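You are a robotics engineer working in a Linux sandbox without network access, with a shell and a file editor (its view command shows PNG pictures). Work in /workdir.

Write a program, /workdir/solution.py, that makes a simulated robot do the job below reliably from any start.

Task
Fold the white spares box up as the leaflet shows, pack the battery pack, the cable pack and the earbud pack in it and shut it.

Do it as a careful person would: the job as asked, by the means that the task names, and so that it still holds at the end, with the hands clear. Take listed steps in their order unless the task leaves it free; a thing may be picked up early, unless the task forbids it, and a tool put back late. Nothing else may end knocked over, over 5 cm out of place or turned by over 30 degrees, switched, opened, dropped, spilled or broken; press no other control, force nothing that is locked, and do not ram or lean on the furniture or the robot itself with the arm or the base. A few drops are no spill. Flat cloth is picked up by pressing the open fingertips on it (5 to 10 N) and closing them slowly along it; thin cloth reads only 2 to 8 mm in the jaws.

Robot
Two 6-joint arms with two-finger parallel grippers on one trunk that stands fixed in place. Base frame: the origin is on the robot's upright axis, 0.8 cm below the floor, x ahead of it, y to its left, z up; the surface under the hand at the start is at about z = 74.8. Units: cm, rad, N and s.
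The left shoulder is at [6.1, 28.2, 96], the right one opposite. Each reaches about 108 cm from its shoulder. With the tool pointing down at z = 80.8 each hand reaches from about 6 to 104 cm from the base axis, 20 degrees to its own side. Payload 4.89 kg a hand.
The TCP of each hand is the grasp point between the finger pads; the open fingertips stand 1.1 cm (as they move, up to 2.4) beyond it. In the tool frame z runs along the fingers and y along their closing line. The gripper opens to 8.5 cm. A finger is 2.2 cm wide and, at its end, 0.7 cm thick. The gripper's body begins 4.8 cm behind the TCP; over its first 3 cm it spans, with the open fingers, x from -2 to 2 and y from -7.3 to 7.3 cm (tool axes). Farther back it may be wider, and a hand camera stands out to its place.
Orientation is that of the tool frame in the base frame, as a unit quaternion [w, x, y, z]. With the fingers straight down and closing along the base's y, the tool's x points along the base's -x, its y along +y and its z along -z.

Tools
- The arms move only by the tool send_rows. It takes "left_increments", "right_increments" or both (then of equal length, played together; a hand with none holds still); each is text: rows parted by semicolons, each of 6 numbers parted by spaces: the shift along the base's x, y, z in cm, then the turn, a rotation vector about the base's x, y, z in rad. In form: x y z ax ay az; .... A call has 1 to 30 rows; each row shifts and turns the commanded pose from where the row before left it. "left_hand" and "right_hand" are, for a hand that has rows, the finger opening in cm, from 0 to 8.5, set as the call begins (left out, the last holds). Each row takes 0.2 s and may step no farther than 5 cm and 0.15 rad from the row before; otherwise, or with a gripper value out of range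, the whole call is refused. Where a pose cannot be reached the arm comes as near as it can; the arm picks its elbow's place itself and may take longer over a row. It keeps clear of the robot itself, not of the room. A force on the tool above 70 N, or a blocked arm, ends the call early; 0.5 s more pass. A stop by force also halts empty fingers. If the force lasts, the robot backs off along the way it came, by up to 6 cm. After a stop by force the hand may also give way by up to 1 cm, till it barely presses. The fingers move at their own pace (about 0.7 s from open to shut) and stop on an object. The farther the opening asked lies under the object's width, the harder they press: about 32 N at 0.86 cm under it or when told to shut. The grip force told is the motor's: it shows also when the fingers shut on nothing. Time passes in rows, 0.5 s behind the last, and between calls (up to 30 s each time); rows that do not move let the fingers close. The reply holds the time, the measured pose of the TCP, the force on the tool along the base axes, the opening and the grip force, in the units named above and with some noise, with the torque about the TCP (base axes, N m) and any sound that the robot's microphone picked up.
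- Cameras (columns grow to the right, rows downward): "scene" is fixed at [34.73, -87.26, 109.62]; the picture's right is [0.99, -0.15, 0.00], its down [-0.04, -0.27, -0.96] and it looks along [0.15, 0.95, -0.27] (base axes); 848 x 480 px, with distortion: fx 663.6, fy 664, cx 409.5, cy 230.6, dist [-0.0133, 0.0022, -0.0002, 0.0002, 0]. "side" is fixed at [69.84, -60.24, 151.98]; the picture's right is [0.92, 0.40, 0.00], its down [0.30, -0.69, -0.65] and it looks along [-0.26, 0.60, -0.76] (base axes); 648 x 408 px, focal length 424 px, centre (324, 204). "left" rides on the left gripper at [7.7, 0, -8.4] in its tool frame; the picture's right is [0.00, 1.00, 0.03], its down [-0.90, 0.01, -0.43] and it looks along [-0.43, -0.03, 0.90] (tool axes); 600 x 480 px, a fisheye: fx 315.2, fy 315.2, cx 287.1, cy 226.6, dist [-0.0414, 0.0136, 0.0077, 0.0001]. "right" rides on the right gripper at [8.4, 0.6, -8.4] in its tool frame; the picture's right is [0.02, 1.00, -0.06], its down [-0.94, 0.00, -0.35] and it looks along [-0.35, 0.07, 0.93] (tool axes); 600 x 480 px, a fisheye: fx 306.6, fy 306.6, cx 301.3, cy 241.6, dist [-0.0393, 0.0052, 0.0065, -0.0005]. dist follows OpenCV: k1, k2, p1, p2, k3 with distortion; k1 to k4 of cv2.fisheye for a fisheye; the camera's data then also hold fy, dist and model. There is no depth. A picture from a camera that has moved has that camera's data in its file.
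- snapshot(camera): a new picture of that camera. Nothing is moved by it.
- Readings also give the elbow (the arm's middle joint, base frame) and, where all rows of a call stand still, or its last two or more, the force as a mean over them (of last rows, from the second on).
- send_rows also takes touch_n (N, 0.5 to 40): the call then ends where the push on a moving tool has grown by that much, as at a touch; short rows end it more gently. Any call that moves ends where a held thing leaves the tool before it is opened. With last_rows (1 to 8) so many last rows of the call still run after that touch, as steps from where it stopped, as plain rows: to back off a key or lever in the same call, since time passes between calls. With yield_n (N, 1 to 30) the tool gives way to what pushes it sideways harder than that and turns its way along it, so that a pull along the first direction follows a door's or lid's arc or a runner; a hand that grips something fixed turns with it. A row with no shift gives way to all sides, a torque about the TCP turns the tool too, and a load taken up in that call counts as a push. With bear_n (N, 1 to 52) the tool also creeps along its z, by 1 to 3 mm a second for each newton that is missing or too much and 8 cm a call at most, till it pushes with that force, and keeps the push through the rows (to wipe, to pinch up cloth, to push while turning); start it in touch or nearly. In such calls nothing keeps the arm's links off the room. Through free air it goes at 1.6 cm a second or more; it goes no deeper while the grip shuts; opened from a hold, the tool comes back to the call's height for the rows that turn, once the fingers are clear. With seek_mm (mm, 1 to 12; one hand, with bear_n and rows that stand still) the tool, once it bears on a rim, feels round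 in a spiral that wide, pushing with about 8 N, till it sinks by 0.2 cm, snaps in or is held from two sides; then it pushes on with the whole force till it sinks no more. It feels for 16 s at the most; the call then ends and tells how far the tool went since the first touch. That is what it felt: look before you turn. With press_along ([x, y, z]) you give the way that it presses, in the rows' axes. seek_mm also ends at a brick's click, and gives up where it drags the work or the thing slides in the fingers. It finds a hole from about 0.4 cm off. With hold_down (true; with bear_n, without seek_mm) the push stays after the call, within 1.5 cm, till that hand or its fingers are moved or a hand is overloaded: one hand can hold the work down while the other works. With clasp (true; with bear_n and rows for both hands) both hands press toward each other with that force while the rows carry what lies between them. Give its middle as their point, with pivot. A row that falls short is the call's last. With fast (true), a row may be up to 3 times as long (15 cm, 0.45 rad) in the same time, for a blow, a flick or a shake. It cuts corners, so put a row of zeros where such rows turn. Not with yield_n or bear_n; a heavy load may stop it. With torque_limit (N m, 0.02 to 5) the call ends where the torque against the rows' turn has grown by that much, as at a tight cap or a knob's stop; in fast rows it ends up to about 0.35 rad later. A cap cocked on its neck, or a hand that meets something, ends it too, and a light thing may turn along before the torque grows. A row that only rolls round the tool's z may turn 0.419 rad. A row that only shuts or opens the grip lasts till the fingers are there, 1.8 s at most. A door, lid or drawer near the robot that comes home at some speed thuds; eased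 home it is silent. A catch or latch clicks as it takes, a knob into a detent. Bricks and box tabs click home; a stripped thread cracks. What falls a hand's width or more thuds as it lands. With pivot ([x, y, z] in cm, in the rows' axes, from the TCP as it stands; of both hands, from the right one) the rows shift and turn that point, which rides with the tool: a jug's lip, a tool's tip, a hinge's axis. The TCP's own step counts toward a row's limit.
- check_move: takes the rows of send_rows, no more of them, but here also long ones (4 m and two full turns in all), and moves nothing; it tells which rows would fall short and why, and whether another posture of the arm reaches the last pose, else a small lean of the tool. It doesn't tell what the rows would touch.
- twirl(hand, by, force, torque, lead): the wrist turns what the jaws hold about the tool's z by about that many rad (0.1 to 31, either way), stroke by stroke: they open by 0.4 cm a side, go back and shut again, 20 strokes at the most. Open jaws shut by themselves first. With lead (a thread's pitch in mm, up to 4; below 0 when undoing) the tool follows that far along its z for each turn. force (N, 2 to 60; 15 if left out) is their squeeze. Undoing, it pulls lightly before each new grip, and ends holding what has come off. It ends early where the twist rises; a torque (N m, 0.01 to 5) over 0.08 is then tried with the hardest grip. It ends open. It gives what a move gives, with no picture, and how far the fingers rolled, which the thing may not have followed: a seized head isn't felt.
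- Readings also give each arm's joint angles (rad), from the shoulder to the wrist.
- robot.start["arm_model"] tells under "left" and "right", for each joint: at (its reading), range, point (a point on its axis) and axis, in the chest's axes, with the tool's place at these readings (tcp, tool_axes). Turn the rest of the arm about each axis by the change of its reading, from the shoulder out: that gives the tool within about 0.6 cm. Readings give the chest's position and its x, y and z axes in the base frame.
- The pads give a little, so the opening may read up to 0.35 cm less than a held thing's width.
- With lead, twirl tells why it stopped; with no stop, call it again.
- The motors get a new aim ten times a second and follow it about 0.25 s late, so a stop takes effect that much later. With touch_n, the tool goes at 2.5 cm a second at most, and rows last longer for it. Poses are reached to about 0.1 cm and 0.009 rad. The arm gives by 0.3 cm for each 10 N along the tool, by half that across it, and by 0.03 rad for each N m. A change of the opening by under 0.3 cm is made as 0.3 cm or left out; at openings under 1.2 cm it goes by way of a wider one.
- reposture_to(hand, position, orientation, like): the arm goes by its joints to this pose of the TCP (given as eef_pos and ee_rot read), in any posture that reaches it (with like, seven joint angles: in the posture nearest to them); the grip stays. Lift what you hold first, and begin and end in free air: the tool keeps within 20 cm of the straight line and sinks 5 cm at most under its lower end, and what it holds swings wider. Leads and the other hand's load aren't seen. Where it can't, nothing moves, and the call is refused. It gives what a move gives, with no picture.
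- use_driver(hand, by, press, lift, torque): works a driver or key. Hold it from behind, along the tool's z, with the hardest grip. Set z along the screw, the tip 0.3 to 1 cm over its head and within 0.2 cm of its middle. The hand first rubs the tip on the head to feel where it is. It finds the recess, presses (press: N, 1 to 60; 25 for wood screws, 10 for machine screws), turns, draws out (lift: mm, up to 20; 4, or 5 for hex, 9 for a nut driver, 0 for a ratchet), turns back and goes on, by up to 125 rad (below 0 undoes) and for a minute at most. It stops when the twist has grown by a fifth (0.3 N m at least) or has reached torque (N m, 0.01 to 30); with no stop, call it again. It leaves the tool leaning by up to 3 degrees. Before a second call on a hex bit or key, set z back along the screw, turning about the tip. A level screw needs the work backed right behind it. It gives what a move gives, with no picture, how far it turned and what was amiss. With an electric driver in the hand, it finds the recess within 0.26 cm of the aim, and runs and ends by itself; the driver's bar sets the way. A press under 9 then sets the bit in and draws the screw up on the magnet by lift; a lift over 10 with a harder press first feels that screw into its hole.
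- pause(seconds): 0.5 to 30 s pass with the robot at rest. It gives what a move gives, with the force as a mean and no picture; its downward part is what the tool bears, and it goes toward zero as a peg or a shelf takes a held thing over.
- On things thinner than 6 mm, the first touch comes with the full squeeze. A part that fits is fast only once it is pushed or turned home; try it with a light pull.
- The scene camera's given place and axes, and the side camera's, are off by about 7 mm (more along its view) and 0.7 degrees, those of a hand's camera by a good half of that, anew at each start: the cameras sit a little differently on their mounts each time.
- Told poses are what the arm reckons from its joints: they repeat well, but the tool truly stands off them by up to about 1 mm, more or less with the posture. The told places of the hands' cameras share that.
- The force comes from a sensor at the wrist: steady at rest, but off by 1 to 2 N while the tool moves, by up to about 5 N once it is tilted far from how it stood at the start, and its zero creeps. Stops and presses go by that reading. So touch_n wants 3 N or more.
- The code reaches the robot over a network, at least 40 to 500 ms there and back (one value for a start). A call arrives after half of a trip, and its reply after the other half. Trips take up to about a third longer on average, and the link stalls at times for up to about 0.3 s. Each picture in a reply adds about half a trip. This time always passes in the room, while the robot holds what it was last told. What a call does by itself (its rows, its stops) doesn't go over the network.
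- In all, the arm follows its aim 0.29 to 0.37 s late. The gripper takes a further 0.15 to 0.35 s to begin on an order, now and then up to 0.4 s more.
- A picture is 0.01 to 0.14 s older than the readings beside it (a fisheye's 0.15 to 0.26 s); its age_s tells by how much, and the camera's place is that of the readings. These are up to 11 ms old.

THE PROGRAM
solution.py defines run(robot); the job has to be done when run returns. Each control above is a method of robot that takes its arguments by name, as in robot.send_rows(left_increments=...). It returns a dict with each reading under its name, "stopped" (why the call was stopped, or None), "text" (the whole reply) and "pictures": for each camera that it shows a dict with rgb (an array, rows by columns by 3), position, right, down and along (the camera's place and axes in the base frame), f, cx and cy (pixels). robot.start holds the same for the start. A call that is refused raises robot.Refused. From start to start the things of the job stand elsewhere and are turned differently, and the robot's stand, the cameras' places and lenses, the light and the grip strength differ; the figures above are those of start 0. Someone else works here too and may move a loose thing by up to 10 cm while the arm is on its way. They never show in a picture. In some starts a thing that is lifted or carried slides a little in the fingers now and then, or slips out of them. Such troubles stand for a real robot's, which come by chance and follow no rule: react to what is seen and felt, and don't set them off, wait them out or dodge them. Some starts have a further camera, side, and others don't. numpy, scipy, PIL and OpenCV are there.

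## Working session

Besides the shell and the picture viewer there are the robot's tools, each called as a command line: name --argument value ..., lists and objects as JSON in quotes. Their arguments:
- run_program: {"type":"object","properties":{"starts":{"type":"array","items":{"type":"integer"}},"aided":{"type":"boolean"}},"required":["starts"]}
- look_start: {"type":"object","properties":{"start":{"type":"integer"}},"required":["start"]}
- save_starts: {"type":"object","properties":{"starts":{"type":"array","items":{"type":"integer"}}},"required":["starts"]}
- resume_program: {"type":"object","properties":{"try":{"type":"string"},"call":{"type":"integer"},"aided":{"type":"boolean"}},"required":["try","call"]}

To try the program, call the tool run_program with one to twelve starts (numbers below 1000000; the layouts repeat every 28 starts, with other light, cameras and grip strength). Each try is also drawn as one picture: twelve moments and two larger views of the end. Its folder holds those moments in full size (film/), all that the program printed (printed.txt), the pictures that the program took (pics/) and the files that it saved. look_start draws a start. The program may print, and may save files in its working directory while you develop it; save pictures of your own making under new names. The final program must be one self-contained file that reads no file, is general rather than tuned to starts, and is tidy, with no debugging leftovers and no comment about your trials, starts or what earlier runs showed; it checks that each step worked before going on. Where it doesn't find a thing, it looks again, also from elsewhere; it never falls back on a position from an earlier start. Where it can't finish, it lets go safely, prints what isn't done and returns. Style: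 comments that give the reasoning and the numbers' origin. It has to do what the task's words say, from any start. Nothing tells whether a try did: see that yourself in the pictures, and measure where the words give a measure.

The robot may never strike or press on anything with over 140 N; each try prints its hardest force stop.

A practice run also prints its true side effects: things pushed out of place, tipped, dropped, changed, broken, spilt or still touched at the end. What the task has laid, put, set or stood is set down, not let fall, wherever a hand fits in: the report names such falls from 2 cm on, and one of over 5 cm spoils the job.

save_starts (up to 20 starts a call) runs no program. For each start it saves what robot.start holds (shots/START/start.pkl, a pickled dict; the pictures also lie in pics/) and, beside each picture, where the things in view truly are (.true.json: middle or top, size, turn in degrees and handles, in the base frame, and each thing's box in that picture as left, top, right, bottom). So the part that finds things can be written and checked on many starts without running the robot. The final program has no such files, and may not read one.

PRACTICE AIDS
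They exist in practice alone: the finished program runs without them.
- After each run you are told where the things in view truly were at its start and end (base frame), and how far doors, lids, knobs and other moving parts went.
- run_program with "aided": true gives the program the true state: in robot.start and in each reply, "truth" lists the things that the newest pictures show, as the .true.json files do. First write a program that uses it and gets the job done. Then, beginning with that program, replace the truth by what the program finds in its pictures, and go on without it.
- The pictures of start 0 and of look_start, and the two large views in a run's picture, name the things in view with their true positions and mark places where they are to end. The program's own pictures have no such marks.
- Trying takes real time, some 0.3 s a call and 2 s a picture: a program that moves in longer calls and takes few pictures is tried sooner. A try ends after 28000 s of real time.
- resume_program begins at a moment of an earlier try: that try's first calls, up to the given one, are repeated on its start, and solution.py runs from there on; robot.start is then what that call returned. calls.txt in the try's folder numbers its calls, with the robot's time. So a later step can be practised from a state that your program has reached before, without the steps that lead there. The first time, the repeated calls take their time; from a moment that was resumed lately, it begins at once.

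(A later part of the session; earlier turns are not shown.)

run_program --starts '[562,591,620,650,679,708,737,768,798,838,860,884]'

```text
start 562: the program ran to its end; ended at 1088 s after 511 calls; force stops 0; side effects: none; picture: runs/054_start562/film.png
truly, at the start (base frame, cm): white spares box middle [47.0, -2.7, 73.4], turned -113.0 degrees; battery pack middle [39.1, 18.2, 74.1], turned 42.0 degrees; white spares box inside top [47.1, -2.7, 73.6], turned -113.0 degrees; cable pack middle [51.5, 26.4, 74.0], turned -139.0 degrees; earbud pack middle [44.5, -25.8, 74.1], turned -176.0 degrees; white spares box right lid wing middle [56.5, -18.7, 73.4], turned to 0.0 degrees (shut 90.0, open 0.0); white spares box lid flap middle [66.7, -10.9, 73.4], turned to 0.0 degrees (shut 90.0, open 0.0); white spares box lid middle [60.6, -8.4, 73.4], turned to -0.0 degrees (shut 90.0, open 0.0); white spares box right back ear middle [49.3, -16.7, 73.4], turned to 0.0 degrees (shut 90.0, open 0.0); white spares box left side middle [51.7, 8.5, 73.4], turned to 0.0 degrees (shut 90.0, open 0.0); white spares box left front ear middle [44.5, 11.5, 73.4], turned to 0.0 degrees (shut 90.0, open 0.0); leaflet middle [84.8, -3.8, 86.5], turned -94.0 degrees; white spares box back wall middle [54.0, -5.6, 73.4], turned to -0.0 degrees (shut 90.0, open 0.0); white spares box left back ear middle [58.6, 5.6, 73.4], turned to 0.0 degrees (shut 90.0, open 0.0); white spares box right side middle [42.3, -13.8, 73.4], turned to 0.0 degrees (shut 90.0, open 0.0); white spares box left lid wing middle [65.1, 1.8, 73.4], turned to 0.0 degrees (shut 90.0, open 0.0)
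truly, at the end (base frame, cm): white spares box middle [43.8, 0.1, 73.4], turned -95.0 degrees; battery pack middle [44.0, -0.2, 74.4], turned 86.0 degrees; white spares box inside top [44.0, 0.1, 73.6], turned -95.0 degrees; cable pack middle [44.5, 6.1, 74.3], turned -96.0 degrees; earbud pack middle [43.6, -6.0, 74.4], turned 86.0 degrees; white spares box left lid wing middle [45.1, 9.6, 75.8], turned to 97.2 degrees (shut 90.0, open 0.0); white spares box left side middle [44.6, 10.2, 75.4], turned to 90.2 degrees (shut 90.0, open 0.0); white spares box right lid wing middle [43.6, -9.4, 75.8], turned to 97.1 degrees (shut 90.0, open 0.0); white spares box left back ear middle [49.8, 7.6, 75.3], turned to 89.3 degrees (shut 90.0, open 0.0); white spares box right back ear middle [48.5, -8.2, 75.3], turned to 89.3 degrees (shut 90.0, open 0.0); white spares box right side middle [43.0, -10.0, 75.4], turned to 90.2 degrees (shut 90.0, open 0.0); white spares box left front ear middle [39.1, 8.2, 75.4], turned to 89.5 degrees (shut 90.0, open 0.0); white spares box lid middle [44.5, 0.1, 77.2], turned to 94.5 degrees (shut 90.0, open 0.0); white spares box right front ear middle [37.9, -7.2, 75.4], turned to 89.5 degrees (shut 90.0, open 0.0); white spares box wall top middle [38.5, 0.5, 77.3], turned to 87.9 degrees (shut 90.0, open 0.0); white spares box back wall middle [49.6, -0.4, 75.4], turned to 86.9 degrees (shut 90.0, open 0.0)
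truly, parts that move: white spares box right lid wing turns from 90 (shut) to 0 (open) degrees: 0 at the start, 0 to 172 on the way, 97.1 at the end; white spares box lid flap turns from 90 (shut) to 0 (open) degrees: 0 at the start, 0 to 106 on the way, 84.8 at the end; white spares box lid turns from 90 (shut) to 0 (open) degrees: -0 at the start, -0.1 to 94.5 on the way, 94.5 at the end; white spares box right back ear turns from 90 (shut) to 0 (open) degrees: 0 at the start, -78.9 to 168 on the way, 89.3 at the end; white spares box left side turns from 90 (shut) to 0 (open) degrees: 0 at the start, 0 to 161.1 on the way, 90.2 at the end; white spares box left front ear turns from 90 (shut) to 0 (open) degrees: 0 at the start, -78.9 to 153.7 on the way, 89.5 at the end; white spares box back wall turns from 90 (shut) to 0 (open) degrees: -0 at the start, -0 to 91 on the way, 86.9 at the end; white spares box left back ear turns from 90 (shut) to 0 (open) degrees: 0 at the start, -78.9 to 170 on the way, 89.3 at the end
Trouble with the battery pack: it is no longer there
The box is folded, packed and shut.

start 591: the program ran to its end; ended at 908 s after 465 calls; force stops 0; side effects: none; picture: runs/054_start591/film.png
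truly, at the start (base frame, cm): white spares box middle [62.2, -1.9, 73.5], turned -107.0 degrees; battery pack middle [49.9, 27.8, 74.2], turned 90.0 degrees; white spares box inside top [62.3, -2.0, 73.6], turned -107.0 degrees; cable pack middle [50.0, 17.7, 74.1], turned -162.0 degrees; earbud pack middle [47.3, -26.2, 74.1], turned -39.0 degrees; white spares box right back ear middle [65.8, -15.7, 73.5], turned to 0.0 degrees (shut 90.0, open 0.0); white spares box right lid wing middle [73.2, -17.0, 73.5], turned to 0.0 degrees (shut 90.0, open 0.0); white spares box right side middle [58.6, -13.5, 73.5], turned to 0.0 degrees (shut 90.0, open 0.0); white spares box left front ear middle [58.4, 11.9, 73.5], turned to 0.0 degrees (shut 90.0, open 0.0); white spares box right front ear middle [51.2, -11.2, 73.5], turned to 0.0 degrees (shut 90.0, open 0.0); white spares box left side middle [65.8, 9.6, 73.5], turned to 0.0 degrees (shut 90.0, open 0.0); white spares box back wall middle [69.5, -4.2, 73.5], turned to -0.0 degrees (shut 90.0, open 0.0); white spares box lid middle [76.2, -6.3, 73.5], turned to -0.0 degrees (shut 90.0, open 0.0); white spares box lid flap middle [82.6, -8.3, 73.5], turned to 0.0 degrees (shut 90.0, open 0.0); white spares box inner wall middle [50.6, 1.7, 73.5], turned to 0.0 degrees (shut 90.0, open 0.0); white spares box wall top middle [52.7, 1.0, 73.5], turned to -0.0 degrees (shut 90.0, open 0.0)
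truly, at the end (base frame, cm): white spares box middle [54.7, -0.1, 73.5], turned -96.0 degrees; battery pack middle [54.8, -0.2, 74.5], turned 84.0 degrees; white spares box inside top [54.8, -0.1, 73.6], turned -96.0 degrees; cable pack middle [55.5, 5.9, 74.4], turned -96.0 degrees; earbud pack middle [54.2, -6.3, 74.4], turned -94.0 degrees; white spares box left lid wing middle [56.1, 9.3, 75.9], turned to 96.0 degrees (shut 90.0, open 0.0); white spares box left side middle [55.7, 10.0, 75.5], turned to 89.9 degrees (shut 90.0, open 0.0); white spares box right lid wing middle [54.2, -9.7, 75.9], turned to 95.6 degrees (shut 90.0, open 0.0); white spares box left back ear middle [60.8, 7.2, 75.4], turned to 89.3 degrees (shut 90.0, open 0.0); white spares box right back ear middle [59.2, -8.6, 75.4], turned to 89.3 degrees (shut 90.0, open 0.0); white spares box right side middle [53.6, -10.2, 75.5], turned to 90.0 degrees (shut 90.0, open 0.0); white spares box left front ear middle [50.1, 8.1, 75.4], turned to 89.5 degrees (shut 90.0, open 0.0); white spares box lid middle [55.4, -0.2, 77.3], turned to 93.8 degrees (shut 90.0, open 0.0); white spares box right front ear middle [48.5, -7.3, 75.4], turned to 89.5 degrees (shut 90.0, open 0.0); white spares box wall top middle [49.3, 0.4, 77.4], turned to 87.2 degrees (shut 90.0, open 0.0); white spares box back wall middle [60.4, -0.7, 75.5], turned to 86.8 degrees (shut 90.0, open 0.0)
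truly, parts that move: white spares box right back ear turns from 90 (shut) to 0 (open) degrees: 0 at the start, -78.9 to 170.4 on the way, 89.3 at the end; white spares box right lid wing turns from 90 (shut) to 0 (open) degrees: 0 at the start, 0 to 172 on the way, 95.6 at the end; white spares box right side turns from 90 (shut) to 0 (open) degrees: 0 at the start, 0 to 161 on the way, 90 at the end; white spares box left front ear turns from 90 (shut) to 0 (open) degrees: 0 at the start, -78.9 to 155.3 on the way, 89.5 at the end; white spares box right front ear turns from 90 (shut) to 0 (open) degrees: 0 at the start, -78.9 to 156.4 on the way, 89.5 at the end; white spares box left side turns from 90 (shut) to 0 (open) degrees: 0 at the start, 0 to 161 on the way, 89.9 at the end; white spares box back wall turns from 90 (shut) to 0 (open) degrees: -0 at the start, -0 to 90.9 on the way, 86.8 at the end; white spares box lid turns from 90 (shut) to 0 (open) degrees: -0 at the start, -0 to 93.8 on the way, 93.8 at the end
The box is folded, packed and shut.

start 620: the program ran to its end; ended at 1038 s after 462 calls; force stops 0; side effects: none; picture: runs/054_start620/film.png
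truly, at the start (base frame, cm): white spares box middle [48.2, -12.5, 73.8], turned -17.0 degrees; battery pack middle [57.5, -41.3, 74.4], turned 71.0 degrees; white spares box inside top [48.3, -12.4, 73.9], turned -17.0 degrees; cable pack middle [53.7, 16.2, 74.4], turned 105.0 degrees; earbud pack middle [68.6, 14.7, 74.5], turned -88.0 degrees; white spares box lid flap middle [54.6, 7.9, 73.8], turned to 0.0 degrees (shut 90.0, open 0.0); white spares box lid middle [52.6, 1.5, 73.8], turned to -0.0 degrees (shut 90.0, open 0.0); white spares box left lid wing middle [42.1, 5.1, 73.8], turned to 0.0 degrees (shut 90.0, open 0.0); white spares box right front ear middle [57.5, -23.5, 73.8], turned to 0.0 degrees (shut 90.0, open 0.0); white spares box right lid wing middle [63.3, -1.6, 73.8], turned to 0.0 degrees (shut 90.0, open 0.0); white spares box back wall middle [50.5, -5.3, 73.8], turned to -0.0 degrees (shut 90.0, open 0.0); white spares box left back ear middle [38.9, -1.7, 73.8], turned to 0.0 degrees (shut 90.0, open 0.0); white spares box right side middle [59.8, -16.2, 73.8], turned to 0.0 degrees (shut 90.0, open 0.0); white spares box right back ear middle [62.0, -8.9, 73.8], turned to 0.0 degrees (shut 90.0, open 0.0); leaflet middle [87.3, -12.0, 86.9], turned -105.0 degrees; white spares box inner wall middle [44.6, -24.2, 73.8], turned to 0.0 degrees (shut 90.0, open 0.0)
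truly, at the end (base frame, cm): white spares box middle [48.6, -6.0, 73.8], turned -95.0 degrees; battery pack middle [48.0, -12.1, 74.7], turned 84.0 degrees; white spares box inside top [48.8, -6.0, 73.9], turned -95.0 degrees; cable pack middle [49.0, -6.4, 74.7], turned 84.0 degrees; earbud pack middle [49.3, 0.2, 74.8], turned -95.0 degrees; white spares box left lid wing middle [49.9, 3.5, 76.2], turned to 97.5 degrees (shut 90.0, open 0.0); white spares box left side middle [49.5, 4.1, 75.8], turned to 90.5 degrees (shut 90.0, open 0.0); white spares box right lid wing middle [48.3, -15.5, 76.2], turned to 97.4 degrees (shut 90.0, open 0.0); white spares box left back ear middle [54.6, 1.5, 75.7], turned to 89.3 degrees (shut 90.0, open 0.0); white spares box right back ear middle [53.3, -14.3, 75.7], turned to 89.3 degrees (shut 90.0, open 0.0); white spares box right side middle [47.8, -16.1, 75.8], turned to 90.2 degrees (shut 90.0, open 0.0); white spares box left front ear middle [44.0, 2.2, 75.7], turned to 89.5 degrees (shut 90.0, open 0.0); white spares box lid middle [49.3, -6.0, 77.6], turned to 93.8 degrees (shut 90.0, open 0.0); white spares box right front ear middle [42.7, -13.2, 75.7], turned to 89.5 degrees (shut 90.0, open 0.0); white spares box wall top middle [43.3, -5.5, 77.7], turned to 90.7 degrees (shut 90.0, open 0.0); white spares box back wall middle [54.4, -6.4, 75.8], turned to 86.8 degrees (shut 90.0, open 0.0)
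truly, parts that move: white spares box lid flap turns from 90 (shut) to 0 (open) degrees: 0 at the start, 0 to 103.2 on the way, 85.5 at the end; white spares box lid turns from 90 (shut) to 0 (open) degrees: -0 at the start, -0.1 to 93.8 on the way, 93.8 at the end; white spares box left lid wing turns from 90 (shut) to 0 (open) degrees: 0 at the start, 0 to 172 on the way, 97.5 at the end; white spares box right front ear turns from 90 (shut) to 0 (open) degrees: 0 at the start, -78.3 to 156.7 on the way, 89.5 at the end; white spares box right lid wing turns from 90 (shut) to 0 (open) degrees: 0 at the start, 0 to 172 on the way, 97.4 at the end; white spares box back wall turns from 90 (shut) to 0 (open) degrees: -0 at the start, -0.1 to 91.3 on the way, 86.8 at the end; white spares box left back ear turns from 90 (shut) to 0 (open) degrees: 0 at the start, -78.9 to 170.6 on the way, 89.3 at the end; white spares box right side turns from 90 (shut) to 0 (open) degrees: 0 at the start, 0 to 160.6 on the way, 90.2 at the end
The box is folded, packed and shut.

start 650: the program ran to its end; ended at 936 s after 466 calls; force stops 0; side effects: none; picture: runs/054_start650/film.png
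truly, at the start (base frame, cm): white spares box middle [41.1, 3.6, 74.3], turned -106.0 degrees; battery pack middle [57.8, 20.5, 75.0], turned 104.0 degrees; white spares box inside top [41.3, 3.5, 74.5], turned -106.0 degrees; cable pack middle [64.8, -29.9, 75.0], turned -22.0 degrees; earbud pack middle [34.8, 28.1, 75.0], turned 35.0 degrees; white spares box right lid wing middle [52.4, -11.3, 74.3], turned to 0.0 degrees (shut 90.0, open 0.0); white spares box right back ear middle [45.0, -10.1, 74.3], turned to 0.0 degrees (shut 90.0, open 0.0); white spares box lid flap middle [61.7, -2.4, 74.3], turned to 0.0 degrees (shut 90.0, open 0.0); white spares box lid middle [55.3, -0.5, 74.3], turned to -0.0 degrees (shut 90.0, open 0.0); white spares box left side middle [44.5, 15.2, 74.3], turned to 0.0 degrees (shut 90.0, open 0.0); white spares box left back ear middle [51.7, 13.1, 74.3], turned to 0.0 degrees (shut 90.0, open 0.0); white spares box back wall middle [48.4, 1.5, 74.3], turned to -0.0 degrees (shut 90.0, open 0.0); white spares box right side middle [37.7, -8.0, 74.3], turned to 0.0 degrees (shut 90.0, open 0.0); white spares box left front ear middle [37.1, 17.4, 74.3], turned to 0.0 degrees (shut 90.0, open 0.0); white spares box left lid wing middle [58.6, 10.1, 74.3], turned to 0.0 degrees (shut 90.0, open 0.0); leaflet middle [83.7, 1.4, 87.4], turned -79.0 degrees
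truly, at the end (base frame, cm): white spares box middle [43.8, -0.3, 74.3], turned -95.0 degrees; battery pack middle [44.1, -0.4, 75.3], turned 85.0 degrees; white spares box inside top [44.0, -0.3, 74.5], turned -95.0 degrees; cable pack middle [43.5, -6.5, 75.3], turned -94.0 degrees; earbud pack middle [44.5, 5.7, 75.3], turned 83.0 degrees; white spares box left lid wing middle [45.1, 9.2, 76.7], turned to 96.1 degrees (shut 90.0, open 0.0); white spares box left side middle [44.7, 9.8, 76.3], turned to 89.8 degrees (shut 90.0, open 0.0); white spares box right lid wing middle [43.5, -9.9, 76.7], turned to 95.8 degrees (shut 90.0, open 0.0); white spares box right back ear middle [48.5, -8.7, 76.3], turned to 89.3 degrees (shut 90.0, open 0.0); white spares box left back ear middle [49.8, 7.1, 76.3], turned to 89.3 degrees (shut 90.0, open 0.0); white spares box right side middle [43.0, -10.4, 76.3], turned to 89.9 degrees (shut 90.0, open 0.0); white spares box left front ear middle [39.2, 7.8, 76.3], turned to 89.5 degrees (shut 90.0, open 0.0); white spares box lid middle [44.5, -0.4, 78.1], turned to 94.5 degrees (shut 90.0, open 0.0); white spares box right front ear middle [37.9, -7.6, 76.3], turned to 89.5 degrees (shut 90.0, open 0.0); white spares box back wall middle [49.6, -0.8, 76.3], turned to 86.9 degrees (shut 90.0, open 0.0); white spares box wall top middle [38.5, 0.1, 78.2], turned to 89.0 degrees (shut 90.0, open 0.0)
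truly, parts that move: white spares box right lid wing turns from 90 (shut) to 0 (open) degrees: 0 at the start, 0 to 172 on the way, 95.8 at the end; white spares box right back ear turns from 90 (shut) to 0 (open) degrees: 0 at the start, -78.9 to 168.8 on the way, 89.3 at the end; white spares box lid flap turns from 90 (shut) to 0 (open) degrees: 0 at the start, 0 to 104.5 on the way, 84.8 at the end; white spares box lid turns from 90 (shut) to 0 (open) degrees: -0 at the start, -0.1 to 94.5 on the way, 94.5 at the end; white spares box left side turns from 90 (shut) to 0 (open) degrees: 0 at the start, 0 to 161.1 on the way, 89.8 at the end; white spares box left back ear turns from 90 (shut) to 0 (open) degrees: 0 at the start, -78.9 to 171.6 on the way, 89.3 at the end; white spares box back wall turns from 90 (shut) to 0 (open) degrees: -0 at the start, -0 to 91.2 on the way, 86.9 at the end; white spares box right side turns from 90 (shut) to 0 (open) degrees: 0 at the start, 0 to 161.4 on the way, 89.9 at the end
The box is folded, packed and shut.

start 679: the program ran to its end; ended at 964 s after 447 calls; force stops 0; side effects: none; picture: runs/054_start679/film.png
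truly, at the start (base frame, cm): white spares box middle [38.3, 4.3, 74.9], turned -130.0 degrees; battery pack middle [45.6, 26.5, 75.6], turned 119.0 degrees; white spares box inside top [38.4, 4.2, 75.0], turned -130.0 degrees; cable pack middle [54.9, 19.3, 75.5], turned -83.0 degrees; earbud pack middle [34.4, -26.5, 75.5], turned 18.0 degrees; white spares box lid flap middle [54.6, -9.5, 74.9], turned to 0.0 degrees (shut 90.0, open 0.0); white spares box lid middle [49.5, -5.2, 74.9], turned to -0.0 degrees (shut 90.0, open 0.0); leaflet middle [76.9, -12.9, 88.0], turned -88.0 degrees; white spares box right lid wing middle [42.5, -13.8, 74.9], turned to 0.0 degrees (shut 90.0, open 0.0); white spares box back wall middle [44.1, -0.6, 74.9], turned to -0.0 degrees (shut 90.0, open 0.0); white spares box left lid wing middle [56.9, 3.1, 74.9], turned to 0.0 degrees (shut 90.0, open 0.0); white spares box right back ear middle [36.2, -9.8, 74.9], turned to 0.0 degrees (shut 90.0, open 0.0); white spares box left back ear middle [51.9, 8.6, 74.9], turned to 0.0 degrees (shut 90.0, open 0.0); white spares box right side middle [30.4, -4.9, 74.9], turned to 0.0 degrees (shut 90.0, open 0.0); white spares box left front ear middle [40.2, 18.6, 74.9], turned to 0.0 degrees (shut 90.0, open 0.0); white spares box left side middle [46.1, 13.6, 74.9], turned to 0.0 degrees (shut 90.0, open 0.0)
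truly, at the end (base frame, cm): white spares box middle [39.5, -0.3, 74.9], turned -109.0 degrees; battery pack middle [39.8, -0.1, 75.9], turned 71.0 degrees; white spares box inside top [39.6, -0.3, 75.0], turned -109.0 degrees; cable pack middle [41.7, 5.6, 75.8], turned -109.0 degrees; earbud pack middle [37.7, -6.0, 75.8], turned 71.0 degrees; white spares box left lid wing middle [43.0, 8.6, 77.3], turned to 96.8 degrees (shut 90.0, open 0.0); white spares box left side middle [42.8, 9.3, 76.8], turned to 90.3 degrees (shut 90.0, open 0.0); white spares box right back ear middle [41.9, -9.5, 76.8], turned to 89.3 degrees (shut 90.0, open 0.0); white spares box left back ear middle [47.1, 5.5, 76.8], turned to 89.3 degrees (shut 90.0, open 0.0); white spares box left front ear middle [36.9, 8.8, 76.8], turned to 89.5 degrees (shut 90.0, open 0.0); white spares box right lid wing middle [36.8, -9.5, 77.3], turned to 96.8 degrees (shut 90.0, open 0.0); white spares box lid middle [40.1, -0.5, 78.7], turned to 94.3 degrees (shut 90.0, open 0.0); white spares box right side middle [36.1, -9.9, 76.8], turned to 90.3 degrees (shut 90.0, open 0.0); white spares box wall top middle [34.4, 1.5, 78.8], turned to 88.1 degrees (shut 90.0, open 0.0); white spares box back wall middle [44.9, -2.2, 76.8], turned to 86.9 degrees (shut 90.0, open 0.0); white spares box lid flap middle [35.2, 1.2, 77.0], turned to 85.0 degrees (shut 90.0, open 0.0)
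truly, parts that move: white spares box lid flap turns from 90 (shut) to 0 (open) degrees: 0 at the start, 0 to 105.8 on the way, 85 at the end; white spares box lid turns from 90 (shut) to 0 (open) degrees: -0 at the start, -0.1 to 94.3 on the way, 94.3 at the end; white spares box right lid wing turns from 90 (shut) to 0 (open) degrees: 0 at the start, 0 to 172 on the way, 96.8 at the end; white spares box back wall turns from 90 (shut) to 0 (open) degrees: -0 at the start, -0 to 91.3 on the way, 86.9 at the end; white spares box left lid wing turns from 90 (shut) to 0 (open) degrees: 0 at the start, 0 to 172 on the way, 96.8 at the end; white spares box right back ear turns from 90 (shut) to 0 (open) degrees: 0 at the start, -78.9 to 169 on the way, 89.3 at the end; white spares box left back ear turns from 90 (shut) to 0 (open) degrees: 0 at the start, -78.9 to 168.1 on the way, 89.3 at the end; white spares box right side turns from 90 (shut) to 0 (open) degrees: 0 at the start, 0 to 161.3 on the way, 90.3 at the end
The box is folded, packed and shut.

start 708: the program ran to its end; ended at 899 s after 431 calls; force stops 0; side effects: none; picture: runs/054_start708/film.png
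truly, at the start (base frame, cm): white spares box middle [48.1, 2.2, 74.9], turned -105.0 degrees; battery pack middle [80.2, 19.4, 75.5], turned -43.0 degrees; white spares box inside top [48.2, 2.2, 75.0], turned -105.0 degrees; cable pack middle [56.7, 26.1, 75.6], turned 73.0 degrees; earbud pack middle [53.9, -19.9, 75.6], turned 104.0 degrees; white spares box right lid wing middle [59.5, -12.5, 74.9], turned to 0.0 degrees (shut 90.0, open 0.0); white spares box right back ear middle [52.1, -11.4, 74.9], turned to 0.0 degrees (shut 90.0, open 0.0); white spares box lid middle [62.3, -1.7, 74.9], turned to -0.0 degrees (shut 90.0, open 0.0); white spares box lid flap middle [68.7, -3.5, 74.9], turned to 0.0 degrees (shut 90.0, open 0.0); white spares box right side middle [44.8, -9.5, 74.9], turned to 0.0 degrees (shut 90.0, open 0.0); white spares box back wall middle [55.4, 0.2, 74.9], turned to -0.0 degrees (shut 90.0, open 0.0); white spares box right front ear middle [37.4, -7.4, 74.9], turned to 0.0 degrees (shut 90.0, open 0.0); white spares box left lid wing middle [65.4, 8.9, 74.9], turned to 0.0 degrees (shut 90.0, open 0.0); white spares box left back ear middle [58.5, 11.9, 74.9], turned to 0.0 degrees (shut 90.0, open 0.0); white spares box left side middle [51.3, 13.9, 74.9], turned to 0.0 degrees (shut 90.0, open 0.0); white spares box front wall middle [40.7, 4.3, 74.9], turned to -0.0 degrees (shut 90.0, open 0.0)
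truly, at the end (base frame, cm): white spares box middle [53.1, 3.1, 74.9], turned -96.0 degrees; battery pack middle [53.3, 3.1, 75.8], turned -95.0 degrees; white spares box inside top [53.3, 3.1, 75.0], turned -96.0 degrees; cable pack middle [54.0, 9.4, 75.9], turned 84.0 degrees; earbud pack middle [52.7, -3.0, 75.9], turned 84.0 degrees; white spares box left lid wing middle [54.5, 12.6, 77.4], turned to 96.1 degrees (shut 90.0, open 0.0); white spares box left side middle [54.1, 13.2, 76.8], turned to 90.5 degrees (shut 90.0, open 0.0); white spares box right lid wing middle [52.6, -6.5, 77.4], turned to 96.2 degrees (shut 90.0, open 0.0); white spares box left back ear middle [59.2, 10.4, 76.8], turned to 89.3 degrees (shut 90.0, open 0.0); white spares box right side middle [52.1, -7.0, 76.8], turned to 90.5 degrees (shut 90.0, open 0.0); white spares box left front ear middle [48.6, 11.3, 76.8], turned to 89.5 degrees (shut 90.0, open 0.0); white spares box lid middle [53.8, 3.0, 78.8], turned to 93.1 degrees (shut 90.0, open 0.0); white spares box right front ear middle [47.0, -4.1, 76.8], turned to 89.5 degrees (shut 90.0, open 0.0); white spares box wall top middle [47.8, 3.6, 78.8], turned to 87.9 degrees (shut 90.0, open 0.0); white spares box back wall middle [58.8, 2.5, 76.8], turned to 86.7 degrees (shut 90.0, open 0.0); white spares box lid flap middle [48.6, 3.5, 77.3], turned to 86.1 degrees (shut 90.0, open 0.0)
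truly, parts that move: white spares box right lid wing turns from 90 (shut) to 0 (open) degrees: 0 at the start, 0 to 172 on the way, 96.2 at the end; white spares box right back ear turns from 90 (shut) to 0 (open) degrees: 0 at the start, -78.9 to 166.5 on the way, 89.3 at the end; white spares box lid turns from 90 (shut) to 0 (open) degrees: -0 at the start, -0 to 93.1 on the way, 93.1 at the end; white spares box lid flap turns from 90 (shut) to 0 (open) degrees: 0 at the start, 0 to 106.9 on the way, 86.1 at the end; white spares box right side turns from 90 (shut) to 0 (open) degrees: 0 at the start, 0 to 161 on the way, 90.5 at the end; white spares box back wall turns from 90 (shut) to 0 (open) degrees: -0 at the start, -0 to 90.8 on the way, 86.7 at the end; white spares box right front ear turns from 90 (shut) to 0 (open) degrees: 0 at the start, -78.9 to 156.3 on the way, 89.5 at the end; white spares box left lid wing turns from 90 (shut) to 0 (open) degrees: 0 at the start, 0 to 172 on the way, 96.1 at the end
The box is folded, packed and shut.

start 737: the program ran to its end; ended at 990 s after 486 calls; force stops 0; side effects: none; picture: runs/054_start737/film.png
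truly, at the start (base frame, cm): white spares box middle [58.8, -4.1, 73.6], turned -79.0 degrees; battery pack middle [60.6, -23.0, 74.3], turned -57.0 degrees; white spares box inside top [58.9, -4.1, 73.8], turned -79.0 degrees; cable pack middle [76.0, 24.5, 74.2], turned -58.0 degrees; earbud pack middle [59.4, 20.8, 74.4], turned 136.0 degrees; white spares box left side middle [56.4, 7.7, 73.6], turned to 0.0 degrees (shut 90.0, open 0.0); white spares box left back ear middle [63.8, 9.2, 73.6], turned to 0.0 degrees (shut 90.0, open 0.0); white spares box left front ear middle [48.8, 6.2, 73.6], turned to 0.0 degrees (shut 90.0, open 0.0); white spares box left lid wing middle [71.3, 9.7, 73.6], turned to 0.0 degrees (shut 90.0, open 0.0); white spares box right side middle [61.2, -16.0, 73.6], turned to 0.0 degrees (shut 90.0, open 0.0); white spares box right back ear middle [68.6, -14.5, 73.6], turned to 0.0 degrees (shut 90.0, open 0.0); white spares box right front ear middle [53.6, -17.5, 73.6], turned to 0.0 degrees (shut 90.0, open 0.0); white spares box back wall middle [66.3, -2.6, 73.6], turned to -0.0 degrees (shut 90.0, open 0.0); white spares box right lid wing middle [75.6, -12.1, 73.6], turned to 0.0 degrees (shut 90.0, open 0.0); white spares box front wall middle [51.3, -5.6, 73.6], turned to -0.0 degrees (shut 90.0, open 0.0); white spares box lid middle [73.2, -1.2, 73.6], turned to -0.0 degrees (shut 90.0, open 0.0)
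truly, at the end (base frame, cm): white spares box middle [56.3, 0.2, 73.6], turned -94.0 degrees; battery pack middle [56.2, -6.0, 74.6], turned -93.0 degrees; white spares box inside top [56.5, 0.2, 73.8], turned -94.0 degrees; cable pack middle [56.6, -0.2, 74.5], turned -94.0 degrees; earbud pack middle [56.8, 6.1, 74.7], turned 86.0 degrees; white spares box left lid wing middle [57.5, 9.7, 76.0], turned to 96.0 degrees (shut 90.0, open 0.0); white spares box left side middle [57.0, 10.3, 75.6], turned to 89.8 degrees (shut 90.0, open 0.0); white spares box left back ear middle [62.2, 7.7, 75.6], turned to 89.3 degrees (shut 90.0, open 0.0); white spares box right lid wing middle [56.2, -9.4, 76.0], turned to 96.2 degrees (shut 90.0, open 0.0); white spares box right back ear middle [61.1, -8.1, 75.6], turned to 89.3 degrees (shut 90.0, open 0.0); white spares box right side middle [55.7, -10.0, 75.6], turned to 90.0 degrees (shut 90.0, open 0.0); white spares box left front ear middle [51.5, 8.2, 75.6], turned to 89.5 degrees (shut 90.0, open 0.0); white spares box lid middle [57.0, 0.1, 77.4], turned to 94.6 degrees (shut 90.0, open 0.0); white spares box right front ear middle [50.5, -7.2, 75.6], turned to 89.5 degrees (shut 90.0, open 0.0); white spares box wall top middle [51.0, 0.5, 77.6], turned to 87.5 degrees (shut 90.0, open 0.0); white spares box back wall middle [62.1, -0.2, 75.6], turned to 86.9 degrees (shut 90.0, open 0.0)
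truly, parts that move: white spares box left side turns from 90 (shut) to 0 (open) degrees: 0 at the start, 0 to 160.9 on the way, 89.8 at the end; white spares box left back ear turns from 90 (shut) to 0 (open) degrees: 0 at the start, -78.9 to 171 on the way, 89.3 at the end; white spares box left front ear turns from 90 (shut) to 0 (open) degrees: 0 at the start, -78.9 to 156.1 on the way, 89.5 at the end; white spares box left lid wing turns from 90 (shut) to 0 (open) degrees: 0 at the start, 0 to 172 on the way, 96 at the end; white spares box right side turns from 90 (shut) to 0 (open) degrees: 0 at the start, 0 to 161.1 on the way, 90 at the end; white spares box right back ear turns from 90 (shut) to 0 (open) degrees: 0 at the start, -78.9 to 169 on the way, 89.3 at the end; white spares box right front ear turns from 90 (shut) to 0 (open) degrees: 0 at the start, -78.9 to 154.7 on the way, 89.5 at the end; white spares box back wall turns from 90 (shut) to 0 (open) degrees: -0 at the start, -0 to 90.9 on the way, 86.9 at the end
The box is folded, packed and shut.

start 768: the program ran to its end; ended at 1106 s after 518 calls; force stops 0; side effects: none; picture: runs/054_start768/film.png
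truly, at the start (base frame, cm): white spares box middle [42.8, 12.2, 73.3], turned 106.0 degrees; battery pack middle [40.6, 42.8, 73.9], turned -158.0 degrees; white spares box inside top [42.7, 12.1, 73.5], turned 106.0 degrees; cable pack middle [60.9, 41.8, 74.0], turned 154.0 degrees; earbud pack middle [32.6, -14.2, 74.0], turned 95.0 degrees; white spares box left front ear middle [53.5, 2.6, 73.3], turned to 0.0 degrees (shut 90.0, open 0.0); leaflet middle [77.1, 6.2, 86.4], turned -87.0 degrees; white spares box left side middle [46.1, 0.5, 73.3], turned to 0.0 degrees (shut 90.0, open 0.0); white spares box left back ear middle [38.8, -1.5, 73.3], turned to 0.0 degrees (shut 90.0, open 0.0); white spares box front wall middle [50.2, 14.2, 73.3], turned to -0.0 degrees (shut 90.0, open 0.0); white spares box wall top middle [52.4, 14.8, 73.3], turned to -0.0 degrees (shut 90.0, open 0.0); white spares box inner wall middle [54.6, 15.4, 73.3], turned to 0.0 degrees (shut 90.0, open 0.0); white spares box right front ear middle [47.1, 25.9, 73.3], turned to 0.0 degrees (shut 90.0, open 0.0); white spares box right side middle [39.6, 23.8, 73.3], turned to 0.0 degrees (shut 90.0, open 0.0); white spares box left lid wing middle [31.4, -2.5, 73.3], turned to 0.0 degrees (shut 90.0, open 0.0); white spares box back wall middle [35.5, 10.1, 73.3], turned to -0.0 degrees (shut 90.0, open 0.0)
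truly, at the end (base frame, cm): white spares box middle [40.9, -0.1, 73.3], turned -95.0 degrees; battery pack middle [41.3, 0.2, 74.2], turned 86.0 degrees; white spares box inside top [41.1, -0.1, 73.5], turned -95.0 degrees; cable pack middle [41.9, 6.1, 74.3], turned 85.0 degrees; earbud pack middle [40.5, -6.3, 74.3], turned 85.0 degrees; white spares box left lid wing middle [42.3, 9.3, 75.7], turned to 97.1 degrees (shut 90.0, open 0.0); white spares box left side middle [41.8, 10.0, 75.3], turned to 90.4 degrees (shut 90.0, open 0.0); white spares box right lid wing middle [40.5, -9.6, 75.7], turned to 97.1 degrees (shut 90.0, open 0.0); white spares box right back ear middle [45.5, -8.5, 75.2], turned to 89.3 degrees (shut 90.0, open 0.0); white spares box left back ear middle [47.0, 7.3, 75.2], turned to 89.3 degrees (shut 90.0, open 0.0); white spares box right side middle [40.0, -10.2, 75.3], turned to 90.5 degrees (shut 90.0, open 0.0); white spares box left front ear middle [36.3, 8.0, 75.2], turned to 89.5 degrees (shut 90.0, open 0.0); white spares box lid middle [41.6, -0.2, 77.1], turned to 94.0 degrees (shut 90.0, open 0.0); white spares box right front ear middle [34.9, -7.3, 75.2], turned to 89.5 degrees (shut 90.0, open 0.0); white spares box back wall middle [46.7, -0.6, 75.3], turned to 86.8 degrees (shut 90.0, open 0.0); white spares box wall top middle [35.6, 0.4, 77.2], turned to 88.4 degrees (shut 90.0, open 0.0)
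truly, parts that move: white spares box left front ear turns from 90 (shut) to 0 (open) degrees: 0 at the start, -78.9 to 159 on the way, 89.5 at the end; white spares box left side turns from 90 (shut) to 0 (open) degrees: 0 at the start, 0 to 161 on the way, 90.4 at the end; white spares box left back ear turns from 90 (shut) to 0 (open) degrees: 0 at the start, -78.9 to 171.9 on the way, 89.3 at the end; white spares box front wall turns from 90 (shut) to 0 (open) degrees: -0 at the start, -0 to 91.1 on the way, 89.2 at the end; white spares box wall top turns from 90 (shut) to 0 (open) degrees: -0 at the start, -0 to 98.6 on the way, 88.4 at the end; white spares box inner wall turns from 90 (shut) to 0 (open) degrees: 0 at the start, 0 to 108.1 on the way, 90.5 at the end; white spares box right front ear turns from 90 (shut) to 0 (open) degrees: 0 at the start, -78.9 to 157.1 on the way, 89.5 at the end; white spares box right side turns from 90 (shut) to 0 (open) degrees: 0 at the start, 0 to 161.2 on the way, 90.5 at the end
Trouble with the cable pack: a pose is out of the arm's reach
The box is folded, packed and shut.

start 798: the program ran to its end; ended at 1091 s after 496 calls; force stops 0; side effects: none; picture: runs/054_start798/film.png
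truly, at the start (base frame, cm): white spares box middle [38.0, -14.6, 73.3], turned -99.0 degrees; battery pack middle [43.3, -34.5, 73.9], turned 68.0 degrees; white spares box inside top [38.2, -14.6, 73.4], turned -99.0 degrees; cable pack middle [38.0, 10.5, 73.9], turned -132.0 degrees; earbud pack middle [67.9, 12.6, 73.9], turned 162.0 degrees; white spares box right lid wing middle [51.0, -28.0, 73.3], turned to 0.0 degrees (shut 90.0, open 0.0); white spares box right back ear middle [43.5, -27.7, 73.3], turned to 0.0 degrees (shut 90.0, open 0.0); white spares box left lid wing middle [54.6, -6.1, 73.3], turned to 0.0 degrees (shut 90.0, open 0.0); white spares box left back ear middle [47.5, -3.9, 73.3], turned to 0.0 degrees (shut 90.0, open 0.0); white spares box lid flap middle [59.1, -18.1, 73.3], turned to 0.0 degrees (shut 90.0, open 0.0); white spares box lid middle [52.6, -17.0, 73.3], turned to -0.0 degrees (shut 90.0, open 0.0); white spares box right side middle [36.0, -26.5, 73.3], turned to 0.0 degrees (shut 90.0, open 0.0); white spares box left side middle [40.0, -2.6, 73.3], turned to 0.0 degrees (shut 90.0, open 0.0); leaflet middle [81.5, -12.0, 86.4], turned -95.0 degrees; white spares box back wall middle [45.5, -15.8, 73.3], turned to -0.0 degrees (shut 90.0, open 0.0); white spares box left front ear middle [32.4, -1.4, 73.3], turned to 0.0 degrees (shut 90.0, open 0.0)
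truly, at the end (base frame, cm): white spares box middle [40.6, -3.3, 73.3], turned -95.0 degrees; battery pack middle [40.5, -9.8, 74.2], turned 84.0 degrees; white spares box inside top [40.7, -3.3, 73.4], turned -95.0 degrees; cable pack middle [40.7, -4.0, 74.2], turned -96.0 degrees; white spares box left lid wing middle [41.9, 6.1, 75.7], turned to 97.5 degrees (shut 90.0, open 0.0); white spares box right lid wing middle [40.2, -12.8, 75.7], turned to 97.5 degrees (shut 90.0, open 0.0); white spares box left side middle [41.5, 6.8, 75.2], turned to 90.0 degrees (shut 90.0, open 0.0); white spares box right back ear middle [45.2, -11.7, 75.2], turned to 89.3 degrees (shut 90.0, open 0.0); white spares box left back ear middle [46.6, 4.1, 75.2], turned to 89.3 degrees (shut 90.0, open 0.0); white spares box right side middle [39.7, -13.4, 75.2], turned to 90.1 degrees (shut 90.0, open 0.0); white spares box left front ear middle [35.9, 4.8, 75.2], turned to 89.5 degrees (shut 90.0, open 0.0); white spares box lid middle [41.3, -3.4, 77.1], turned to 93.8 degrees (shut 90.0, open 0.0); white spares box right front ear middle [34.6, -10.6, 75.2], turned to 89.5 degrees (shut 90.0, open 0.0); white spares box back wall middle [46.3, -3.8, 75.2], turned to 86.8 degrees (shut 90.0, open 0.0); white spares box wall top middle [35.2, -2.9, 77.2], turned to 88.7 degrees (shut 90.0, open 0.0); white spares box lid flap middle [36.1, -2.9, 75.5], turned to 85.5 degrees (shut 90.0, open 0.0)
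truly, parts that move: white spares box right lid wing turns from 90 (shut) to 0 (open) degrees: 0 at the start, 0 to 172 on the way, 97.5 at the end; white spares box right back ear turns from 90 (shut) to 0 (open) degrees: 0 at the start, -78.9 to 171.3 on the way, 89.3 at the end; white spares box left lid wing turns from 90 (shut) to 0 (open) degrees: 0 at the start, 0 to 172 on the way, 97.5 at the end; white spares box left back ear turns from 90 (shut) to 0 (open) degrees: 0 at the start, -78.9 to 168.8 on the way, 89.3 at the end; white spares box lid flap turns from 90 (shut) to 0 (open) degrees: 0 at the start, 0 to 104.6 on the way, 85.5 at the end; white spares box lid turns from 90 (shut) to 0 (open) degrees: -0 at the start, -0.1 to 93.8 on the way, 93.8 at the end; white spares box right side turns from 90 (shut) to 0 (open) degrees: 0 at the start, 0 to 161.2 on the way, 90.1 at the end; white spares box left side turns from 90 (shut) to 0 (open) degrees: 0 at the start, 0 to 161.1 on the way, 90 at the end
Trouble with the battery pack: it is no longer there
The box is folded, packed and shut.

start 838: the program ran to its end; ended at 1166 s after 515 calls; force stops 0; side effects: none; picture: runs/054_start838/film.png
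truly, at the start (base frame, cm): white spares box middle [43.9, -13.3, 73.8], turned 27.0 degrees; battery pack middle [24.9, -27.4, 74.5], turned 94.0 degrees; white spares box inside top [43.9, -13.1, 73.9], turned 27.0 degrees; cable pack middle [38.7, 16.4, 74.5], turned 64.0 degrees; earbud pack middle [29.9, 12.1, 74.5], turned 69.0 degrees; leaflet middle [72.3, -0.5, 86.9], turned -88.0 degrees; white spares box right lid wing middle [47.1, 5.1, 73.8], turned to 0.0 degrees (shut 90.0, open 0.0); white spares box right back ear middle [51.3, -1.1, 73.8], turned to 0.0 degrees (shut 90.0, open 0.0); white spares box inner wall middle [49.4, -24.1, 73.8], turned to 0.0 degrees (shut 90.0, open 0.0); white spares box wall top middle [48.4, -22.1, 73.8], turned to -0.0 degrees (shut 90.0, open 0.0); white spares box front wall middle [47.4, -20.1, 73.8], turned to -0.0 degrees (shut 90.0, open 0.0); white spares box right side middle [54.8, -7.8, 73.8], turned to 0.0 degrees (shut 90.0, open 0.0); white spares box left front ear middle [36.6, -25.7, 73.8], turned to 0.0 degrees (shut 90.0, open 0.0); white spares box lid middle [37.3, -0.2, 73.8], turned to -0.0 degrees (shut 90.0, open 0.0); white spares box lid flap middle [34.3, 5.8, 73.8], turned to 0.0 degrees (shut 90.0, open 0.0); white spares box back wall middle [40.5, -6.5, 73.8], turned to -0.0 degrees (shut 90.0, open 0.0)
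truly, at the end (base frame, cm): white spares box middle [33.6, -2.9, 73.8], turned -94.0 degrees; battery pack middle [32.5, -9.2, 74.8], turned -94.0 degrees; white spares box inside top [33.8, -2.9, 73.9], turned -94.0 degrees; cable pack middle [33.6, -3.4, 74.8], turned 84.0 degrees; earbud pack middle [34.1, 3.1, 74.8], turned 85.0 degrees; white spares box left lid wing middle [34.8, 6.5, 76.3], turned to 97.5 degrees (shut 90.0, open 0.0); white spares box left side middle [34.3, 7.2, 75.8], turned to 90.5 degrees (shut 90.0, open 0.0); white spares box right lid wing middle [33.4, -12.4, 76.3], turned to 98.0 degrees (shut 90.0, open 0.0); white spares box left back ear middle [39.5, 4.6, 75.7], turned to 89.3 degrees (shut 90.0, open 0.0); white spares box right back ear middle [38.4, -11.2, 75.7], turned to 89.3 degrees (shut 90.0, open 0.0); white spares box right side middle [32.9, -13.0, 75.8], turned to 90.5 degrees (shut 90.0, open 0.0); white spares box lid middle [34.3, -3.0, 77.6], turned to 93.7 degrees (shut 90.0, open 0.0); white spares box left front ear middle [28.8, 5.2, 75.7], turned to 89.5 degrees (shut 90.0, open 0.0); white spares box right front ear middle [27.7, -10.2, 75.7], turned to 89.5 degrees (shut 90.0, open 0.0); white spares box wall top middle [28.3, -2.5, 77.7], turned to 88.0 degrees (shut 90.0, open 0.0); white spares box back wall middle [39.4, -3.3, 75.8], turned to 86.8 degrees (shut 90.0, open 0.0)
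truly, parts that move: white spares box right lid wing turns from 90 (shut) to 0 (open) degrees: 0 at the start, 0 to 172 on the way, 98 at the end; white spares box right back ear turns from 90 (shut) to 0 (open) degrees: 0 at the start, -78.9 to 170 on the way, 89.3 at the end; white spares box inner wall turns from 90 (shut) to 0 (open) degrees: 0 at the start, 0 to 108.8 on the way, 90.9 at the end; white spares box wall top turns from 90 (shut) to 0 (open) degrees: -0 at the start, -0 to 98.6 on the way, 88 at the end; white spares box front wall turns from 90 (shut) to 0 (open) degrees: -0 at the start, -0 to 91.1 on the way, 89.2 at the end; white spares box right side turns from 90 (shut) to 0 (open) degrees: 0 at the start, 0 to 161.2 on the way, 90.5 at the end; white spares box left front ear turns from 90 (shut) to 0 (open) degrees: 0 at the start, -78.9 to 155.3 on the way, 89.5 at the end; white spares box lid turns from 90 (shut) to 0 (open) degrees: -0 at the start, -0.1 to 93.7 on the way, 93.7 at the end
The box is folded, packed and shut.

start 860: the program ran to its end; ended at 1203 s after 623 calls; force stops 1, the hardest at 70 N; side effects: none; picture: runs/054_start860/film.png
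truly, at the start (base frame, cm): white spares box middle [46.1, -3.6, 73.8], turned 15.0 degrees; battery pack middle [49.2, 39.2, 74.4], turned 179.0 degrees; white spares box inside top [46.0, -3.5, 73.9], turned 15.0 degrees; cable pack middle [25.3, -27.7, 74.5], turned 89.0 degrees; earbud pack middle [26.0, 3.5, 74.5], turned 93.0 degrees; white spares box right lid wing middle [53.0, 13.6, 73.8], turned to 0.0 degrees (shut 90.0, open 0.0); white spares box right back ear middle [55.8, 6.7, 73.8], turned to 0.0 degrees (shut 90.0, open 0.0); white spares box lid flap middle [40.6, 17.0, 73.8], turned to 0.0 degrees (shut 90.0, open 0.0); white spares box lid middle [42.3, 10.6, 73.8], turned to -0.0 degrees (shut 90.0, open 0.0); white spares box back wall middle [44.1, 3.7, 73.8], turned to -0.0 degrees (shut 90.0, open 0.0); white spares box right side middle [57.8, -0.6, 73.8], turned to 0.0 degrees (shut 90.0, open 0.0); leaflet middle [77.8, 1.3, 86.9], turned -92.0 degrees; white spares box left lid wing middle [31.5, 8.0, 73.8], turned to 0.0 degrees (shut 90.0, open 0.0); white spares box inner wall middle [49.1, -15.4, 73.8], turned to 0.0 degrees (shut 90.0, open 0.0); white spares box right front ear middle [59.7, -8.1, 73.8], turned to 0.0 degrees (shut 90.0, open 0.0); white spares box left back ear middle [32.5, 0.6, 73.8], turned to 0.0 degrees (shut 90.0, open 0.0)
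truly, at the end (base frame, cm): white spares box middle [40.7, 0.4, 73.8], turned -93.0 degrees; battery pack middle [40.7, -0.2, 74.7], turned 86.0 degrees; white spares box inside top [40.9, 0.4, 73.9], turned -93.0 degrees; cable pack middle [40.5, -5.4, 74.8], turned -93.0 degrees; earbud pack middle [41.0, 6.3, 74.8], turned 87.0 degrees; white spares box left lid wing middle [41.7, 9.9, 76.2], turned to 96.0 degrees (shut 90.0, open 0.0); white spares box left side middle [41.3, 10.5, 75.7], turned to 90.4 degrees (shut 90.0, open 0.0); white spares box right lid wing middle [40.6, -9.1, 76.2], turned to 95.8 degrees (shut 90.0, open 0.0); white spares box left back ear middle [46.5, 8.0, 75.7], turned to 89.3 degrees (shut 90.0, open 0.0); white spares box right back ear middle [45.6, -7.8, 75.7], turned to 89.3 degrees (shut 90.0, open 0.0); white spares box right side middle [40.1, -9.7, 75.7], turned to 90.3 degrees (shut 90.0, open 0.0); white spares box lid middle [41.4, 0.4, 77.6], turned to 93.8 degrees (shut 90.0, open 0.0); white spares box left front ear middle [35.8, 8.4, 75.7], turned to 89.5 degrees (shut 90.0, open 0.0); white spares box right front ear middle [34.9, -7.0, 75.7], turned to 89.5 degrees (shut 90.0, open 0.0); white spares box wall top middle [35.3, 0.7, 77.7], turned to 89.0 degrees (shut 90.0, open 0.0); white spares box back wall middle [46.4, 0.1, 75.7], turned to 86.8 degrees (shut 90.0, open 0.0)
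truly, parts that move: white spares box right lid wing turns from 90 (shut) to 0 (open) degrees: 0 at the start, 0 to 172 on the way, 95.8 at the end; white spares box right back ear turns from 90 (shut) to 0 (open) degrees: 0 at the start, -78.9 to 169.8 on the way, 89.3 at the end; white spares box lid flap turns from 90 (shut) to 0 (open) degrees: 0 at the start, 0 to 104.8 on the way, 85.4 at the end; white spares box lid turns from 90 (shut) to 0 (open) degrees: -0 at the start, -0 to 93.8 on the way, 93.8 at the end; white spares box back wall turns from 90 (shut) to 0 (open) degrees: -0 at the start, -0 to 90.8 on the way, 86.8 at the end; white spares box right side turns from 90 (shut) to 0 (open) degrees: 0 at the start, 0 to 161.2 on the way, 90.3 at the end; white spares box left lid wing turns from 90 (shut) to 0 (open) degrees: 0 at the start, 0 to 172 on the way, 96 at the end; white spares box inner wall turns from 90 (shut) to 0 (open) degrees: 0 at the start, 0 to 109.2 on the way, 89.9 at the end
Trouble with the battery pack: it is no longer there
Trouble with the cable pack: stopped in row 14 (left hand): the force on the tool passed its limit at 70 N (the readings are from after the stop); the commanded pose is now the measured one
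Trouble with the cable pack: it is no longer there
Trouble with the cable pack: it is no longer there
The box is folded, packed and shut.

start 884: the program ran to its end; ended at 1233 s after 597 calls; force stops 0; side effects: none; picture: runs/054_start884/film.png
truly, at the start (base frame, cm): white spares box middle [71.1, -1.9, 73.6], turned -69.0 degrees; battery pack middle [82.1, 28.5, 74.3], turned 164.0 degrees; white spares box inside top [71.3, -1.8, 73.8], turned -69.0 degrees; cable pack middle [83.8, -27.3, 74.3], turned -52.0 degrees; earbud pack middle [66.1, 24.1, 74.3], turned 52.0 degrees; white spares box left back ear middle [73.8, 12.1, 73.6], turned to 0.0 degrees (shut 90.0, open 0.0); white spares box left lid wing middle [81.0, 13.9, 73.6], turned to 0.0 degrees (shut 90.0, open 0.0); white spares box inner wall middle [59.8, -6.3, 73.6], turned to -0.0 degrees (shut 90.0, open 0.0); white spares box left side middle [66.7, 9.4, 73.6], turned to 0.0 degrees (shut 90.0, open 0.0); white spares box right front ear middle [68.3, -16.0, 73.6], turned to 0.0 degrees (shut 90.0, open 0.0); white spares box wall top middle [61.9, -5.5, 73.6], turned to -0.0 degrees (shut 90.0, open 0.0); white spares box front wall middle [64.0, -4.7, 73.6], turned to -0.0 degrees (shut 90.0, open 0.0); white spares box left front ear middle [59.5, 6.6, 73.6], turned to 0.0 degrees (shut 90.0, open 0.0); white spares box right side middle [75.5, -13.2, 73.6], turned to 0.0 degrees (shut 90.0, open 0.0); white spares box lid middle [84.8, 3.4, 73.6], turned to -0.0 degrees (shut 90.0, open 0.0); white spares box back wall middle [78.2, 0.9, 73.6], turned to -0.0 degrees (shut 90.0, open 0.0)
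truly, at the end (base frame, cm): white spares box middle [65.1, -6.5, 73.6], turned -81.0 degrees; battery pack middle [65.4, -6.5, 74.6], turned 100.0 degrees; white spares box inside top [65.3, -6.5, 73.8], turned -81.0 degrees; cable pack middle [66.5, -12.6, 74.6], turned -80.0 degrees; earbud pack middle [64.5, -0.4, 74.6], turned 99.0 degrees; white spares box right lid wing middle [67.2, -15.9, 76.0], turned to 96.3 degrees (shut 90.0, open 0.0); white spares box right side middle [66.8, -16.5, 75.6], turned to 90.2 degrees (shut 90.0, open 0.0); white spares box right back ear middle [71.7, -13.5, 75.6], turned to 89.3 degrees (shut 90.0, open 0.0); white spares box left back ear middle [69.1, 2.2, 75.6], turned to 89.3 degrees (shut 90.0, open 0.0); white spares box left lid wing middle [64.1, 3.0, 76.0], turned to 96.6 degrees (shut 90.0, open 0.0); white spares box left side middle [63.5, 3.5, 75.6], turned to 90.3 degrees (shut 90.0, open 0.0); white spares box right front ear middle [61.1, -15.0, 75.6], turned to 89.5 degrees (shut 90.0, open 0.0); white spares box lid middle [65.8, -6.4, 77.4], turned to 94.7 degrees (shut 90.0, open 0.0); white spares box wall top middle [59.8, -7.4, 77.6], turned to 87.7 degrees (shut 90.0, open 0.0); white spares box left front ear middle [58.6, 0.2, 75.6], turned to 89.5 degrees (shut 90.0, open 0.0); white spares box back wall middle [70.8, -5.6, 75.6], turned to 86.9 degrees (shut 90.0, open 0.0)
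truly, parts that move: white spares box left back ear turns from 90 (shut) to 0 (open) degrees: 0 at the start, -78.9 to 169.7 on the way, 89.3 at the end; white spares box left lid wing turns from 90 (shut) to 0 (open) degrees: 0 at the start, 0 to 172 on the way, 96.6 at the end; white spares box inner wall turns from 90 (shut) to 0 (open) degrees: -0 at the start, -0 to 109.5 on the way, 91.3 at the end; white spares box left side turns from 90 (shut) to 0 (open) degrees: 0 at the start, 0 to 160.9 on the way, 90.3 at the end; white spares box right front ear turns from 90 (shut) to 0 (open) degrees: 0 at the start, -78.5 to 156.3 on the way, 89.5 at the end; white spares box wall top turns from 90 (shut) to 0 (open) degrees: -0 at the start, -0.3 to 98.6 on the way, 87.7 at the end; white spares box front wall turns from 90 (shut) to 0 (open) degrees: -0 at the start, -0 to 91.2 on the way, 89.2 at the end; white spares box left front ear turns from 90 (shut) to 0 (open) degrees: 0 at the start, -78.9 to 157.7 on the way, 89.5 at the end
Trouble with the battery pack: it is no longer there
Trouble with the cable pack: the cable pack is not to be found
The box is folded, packed and shut.
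```

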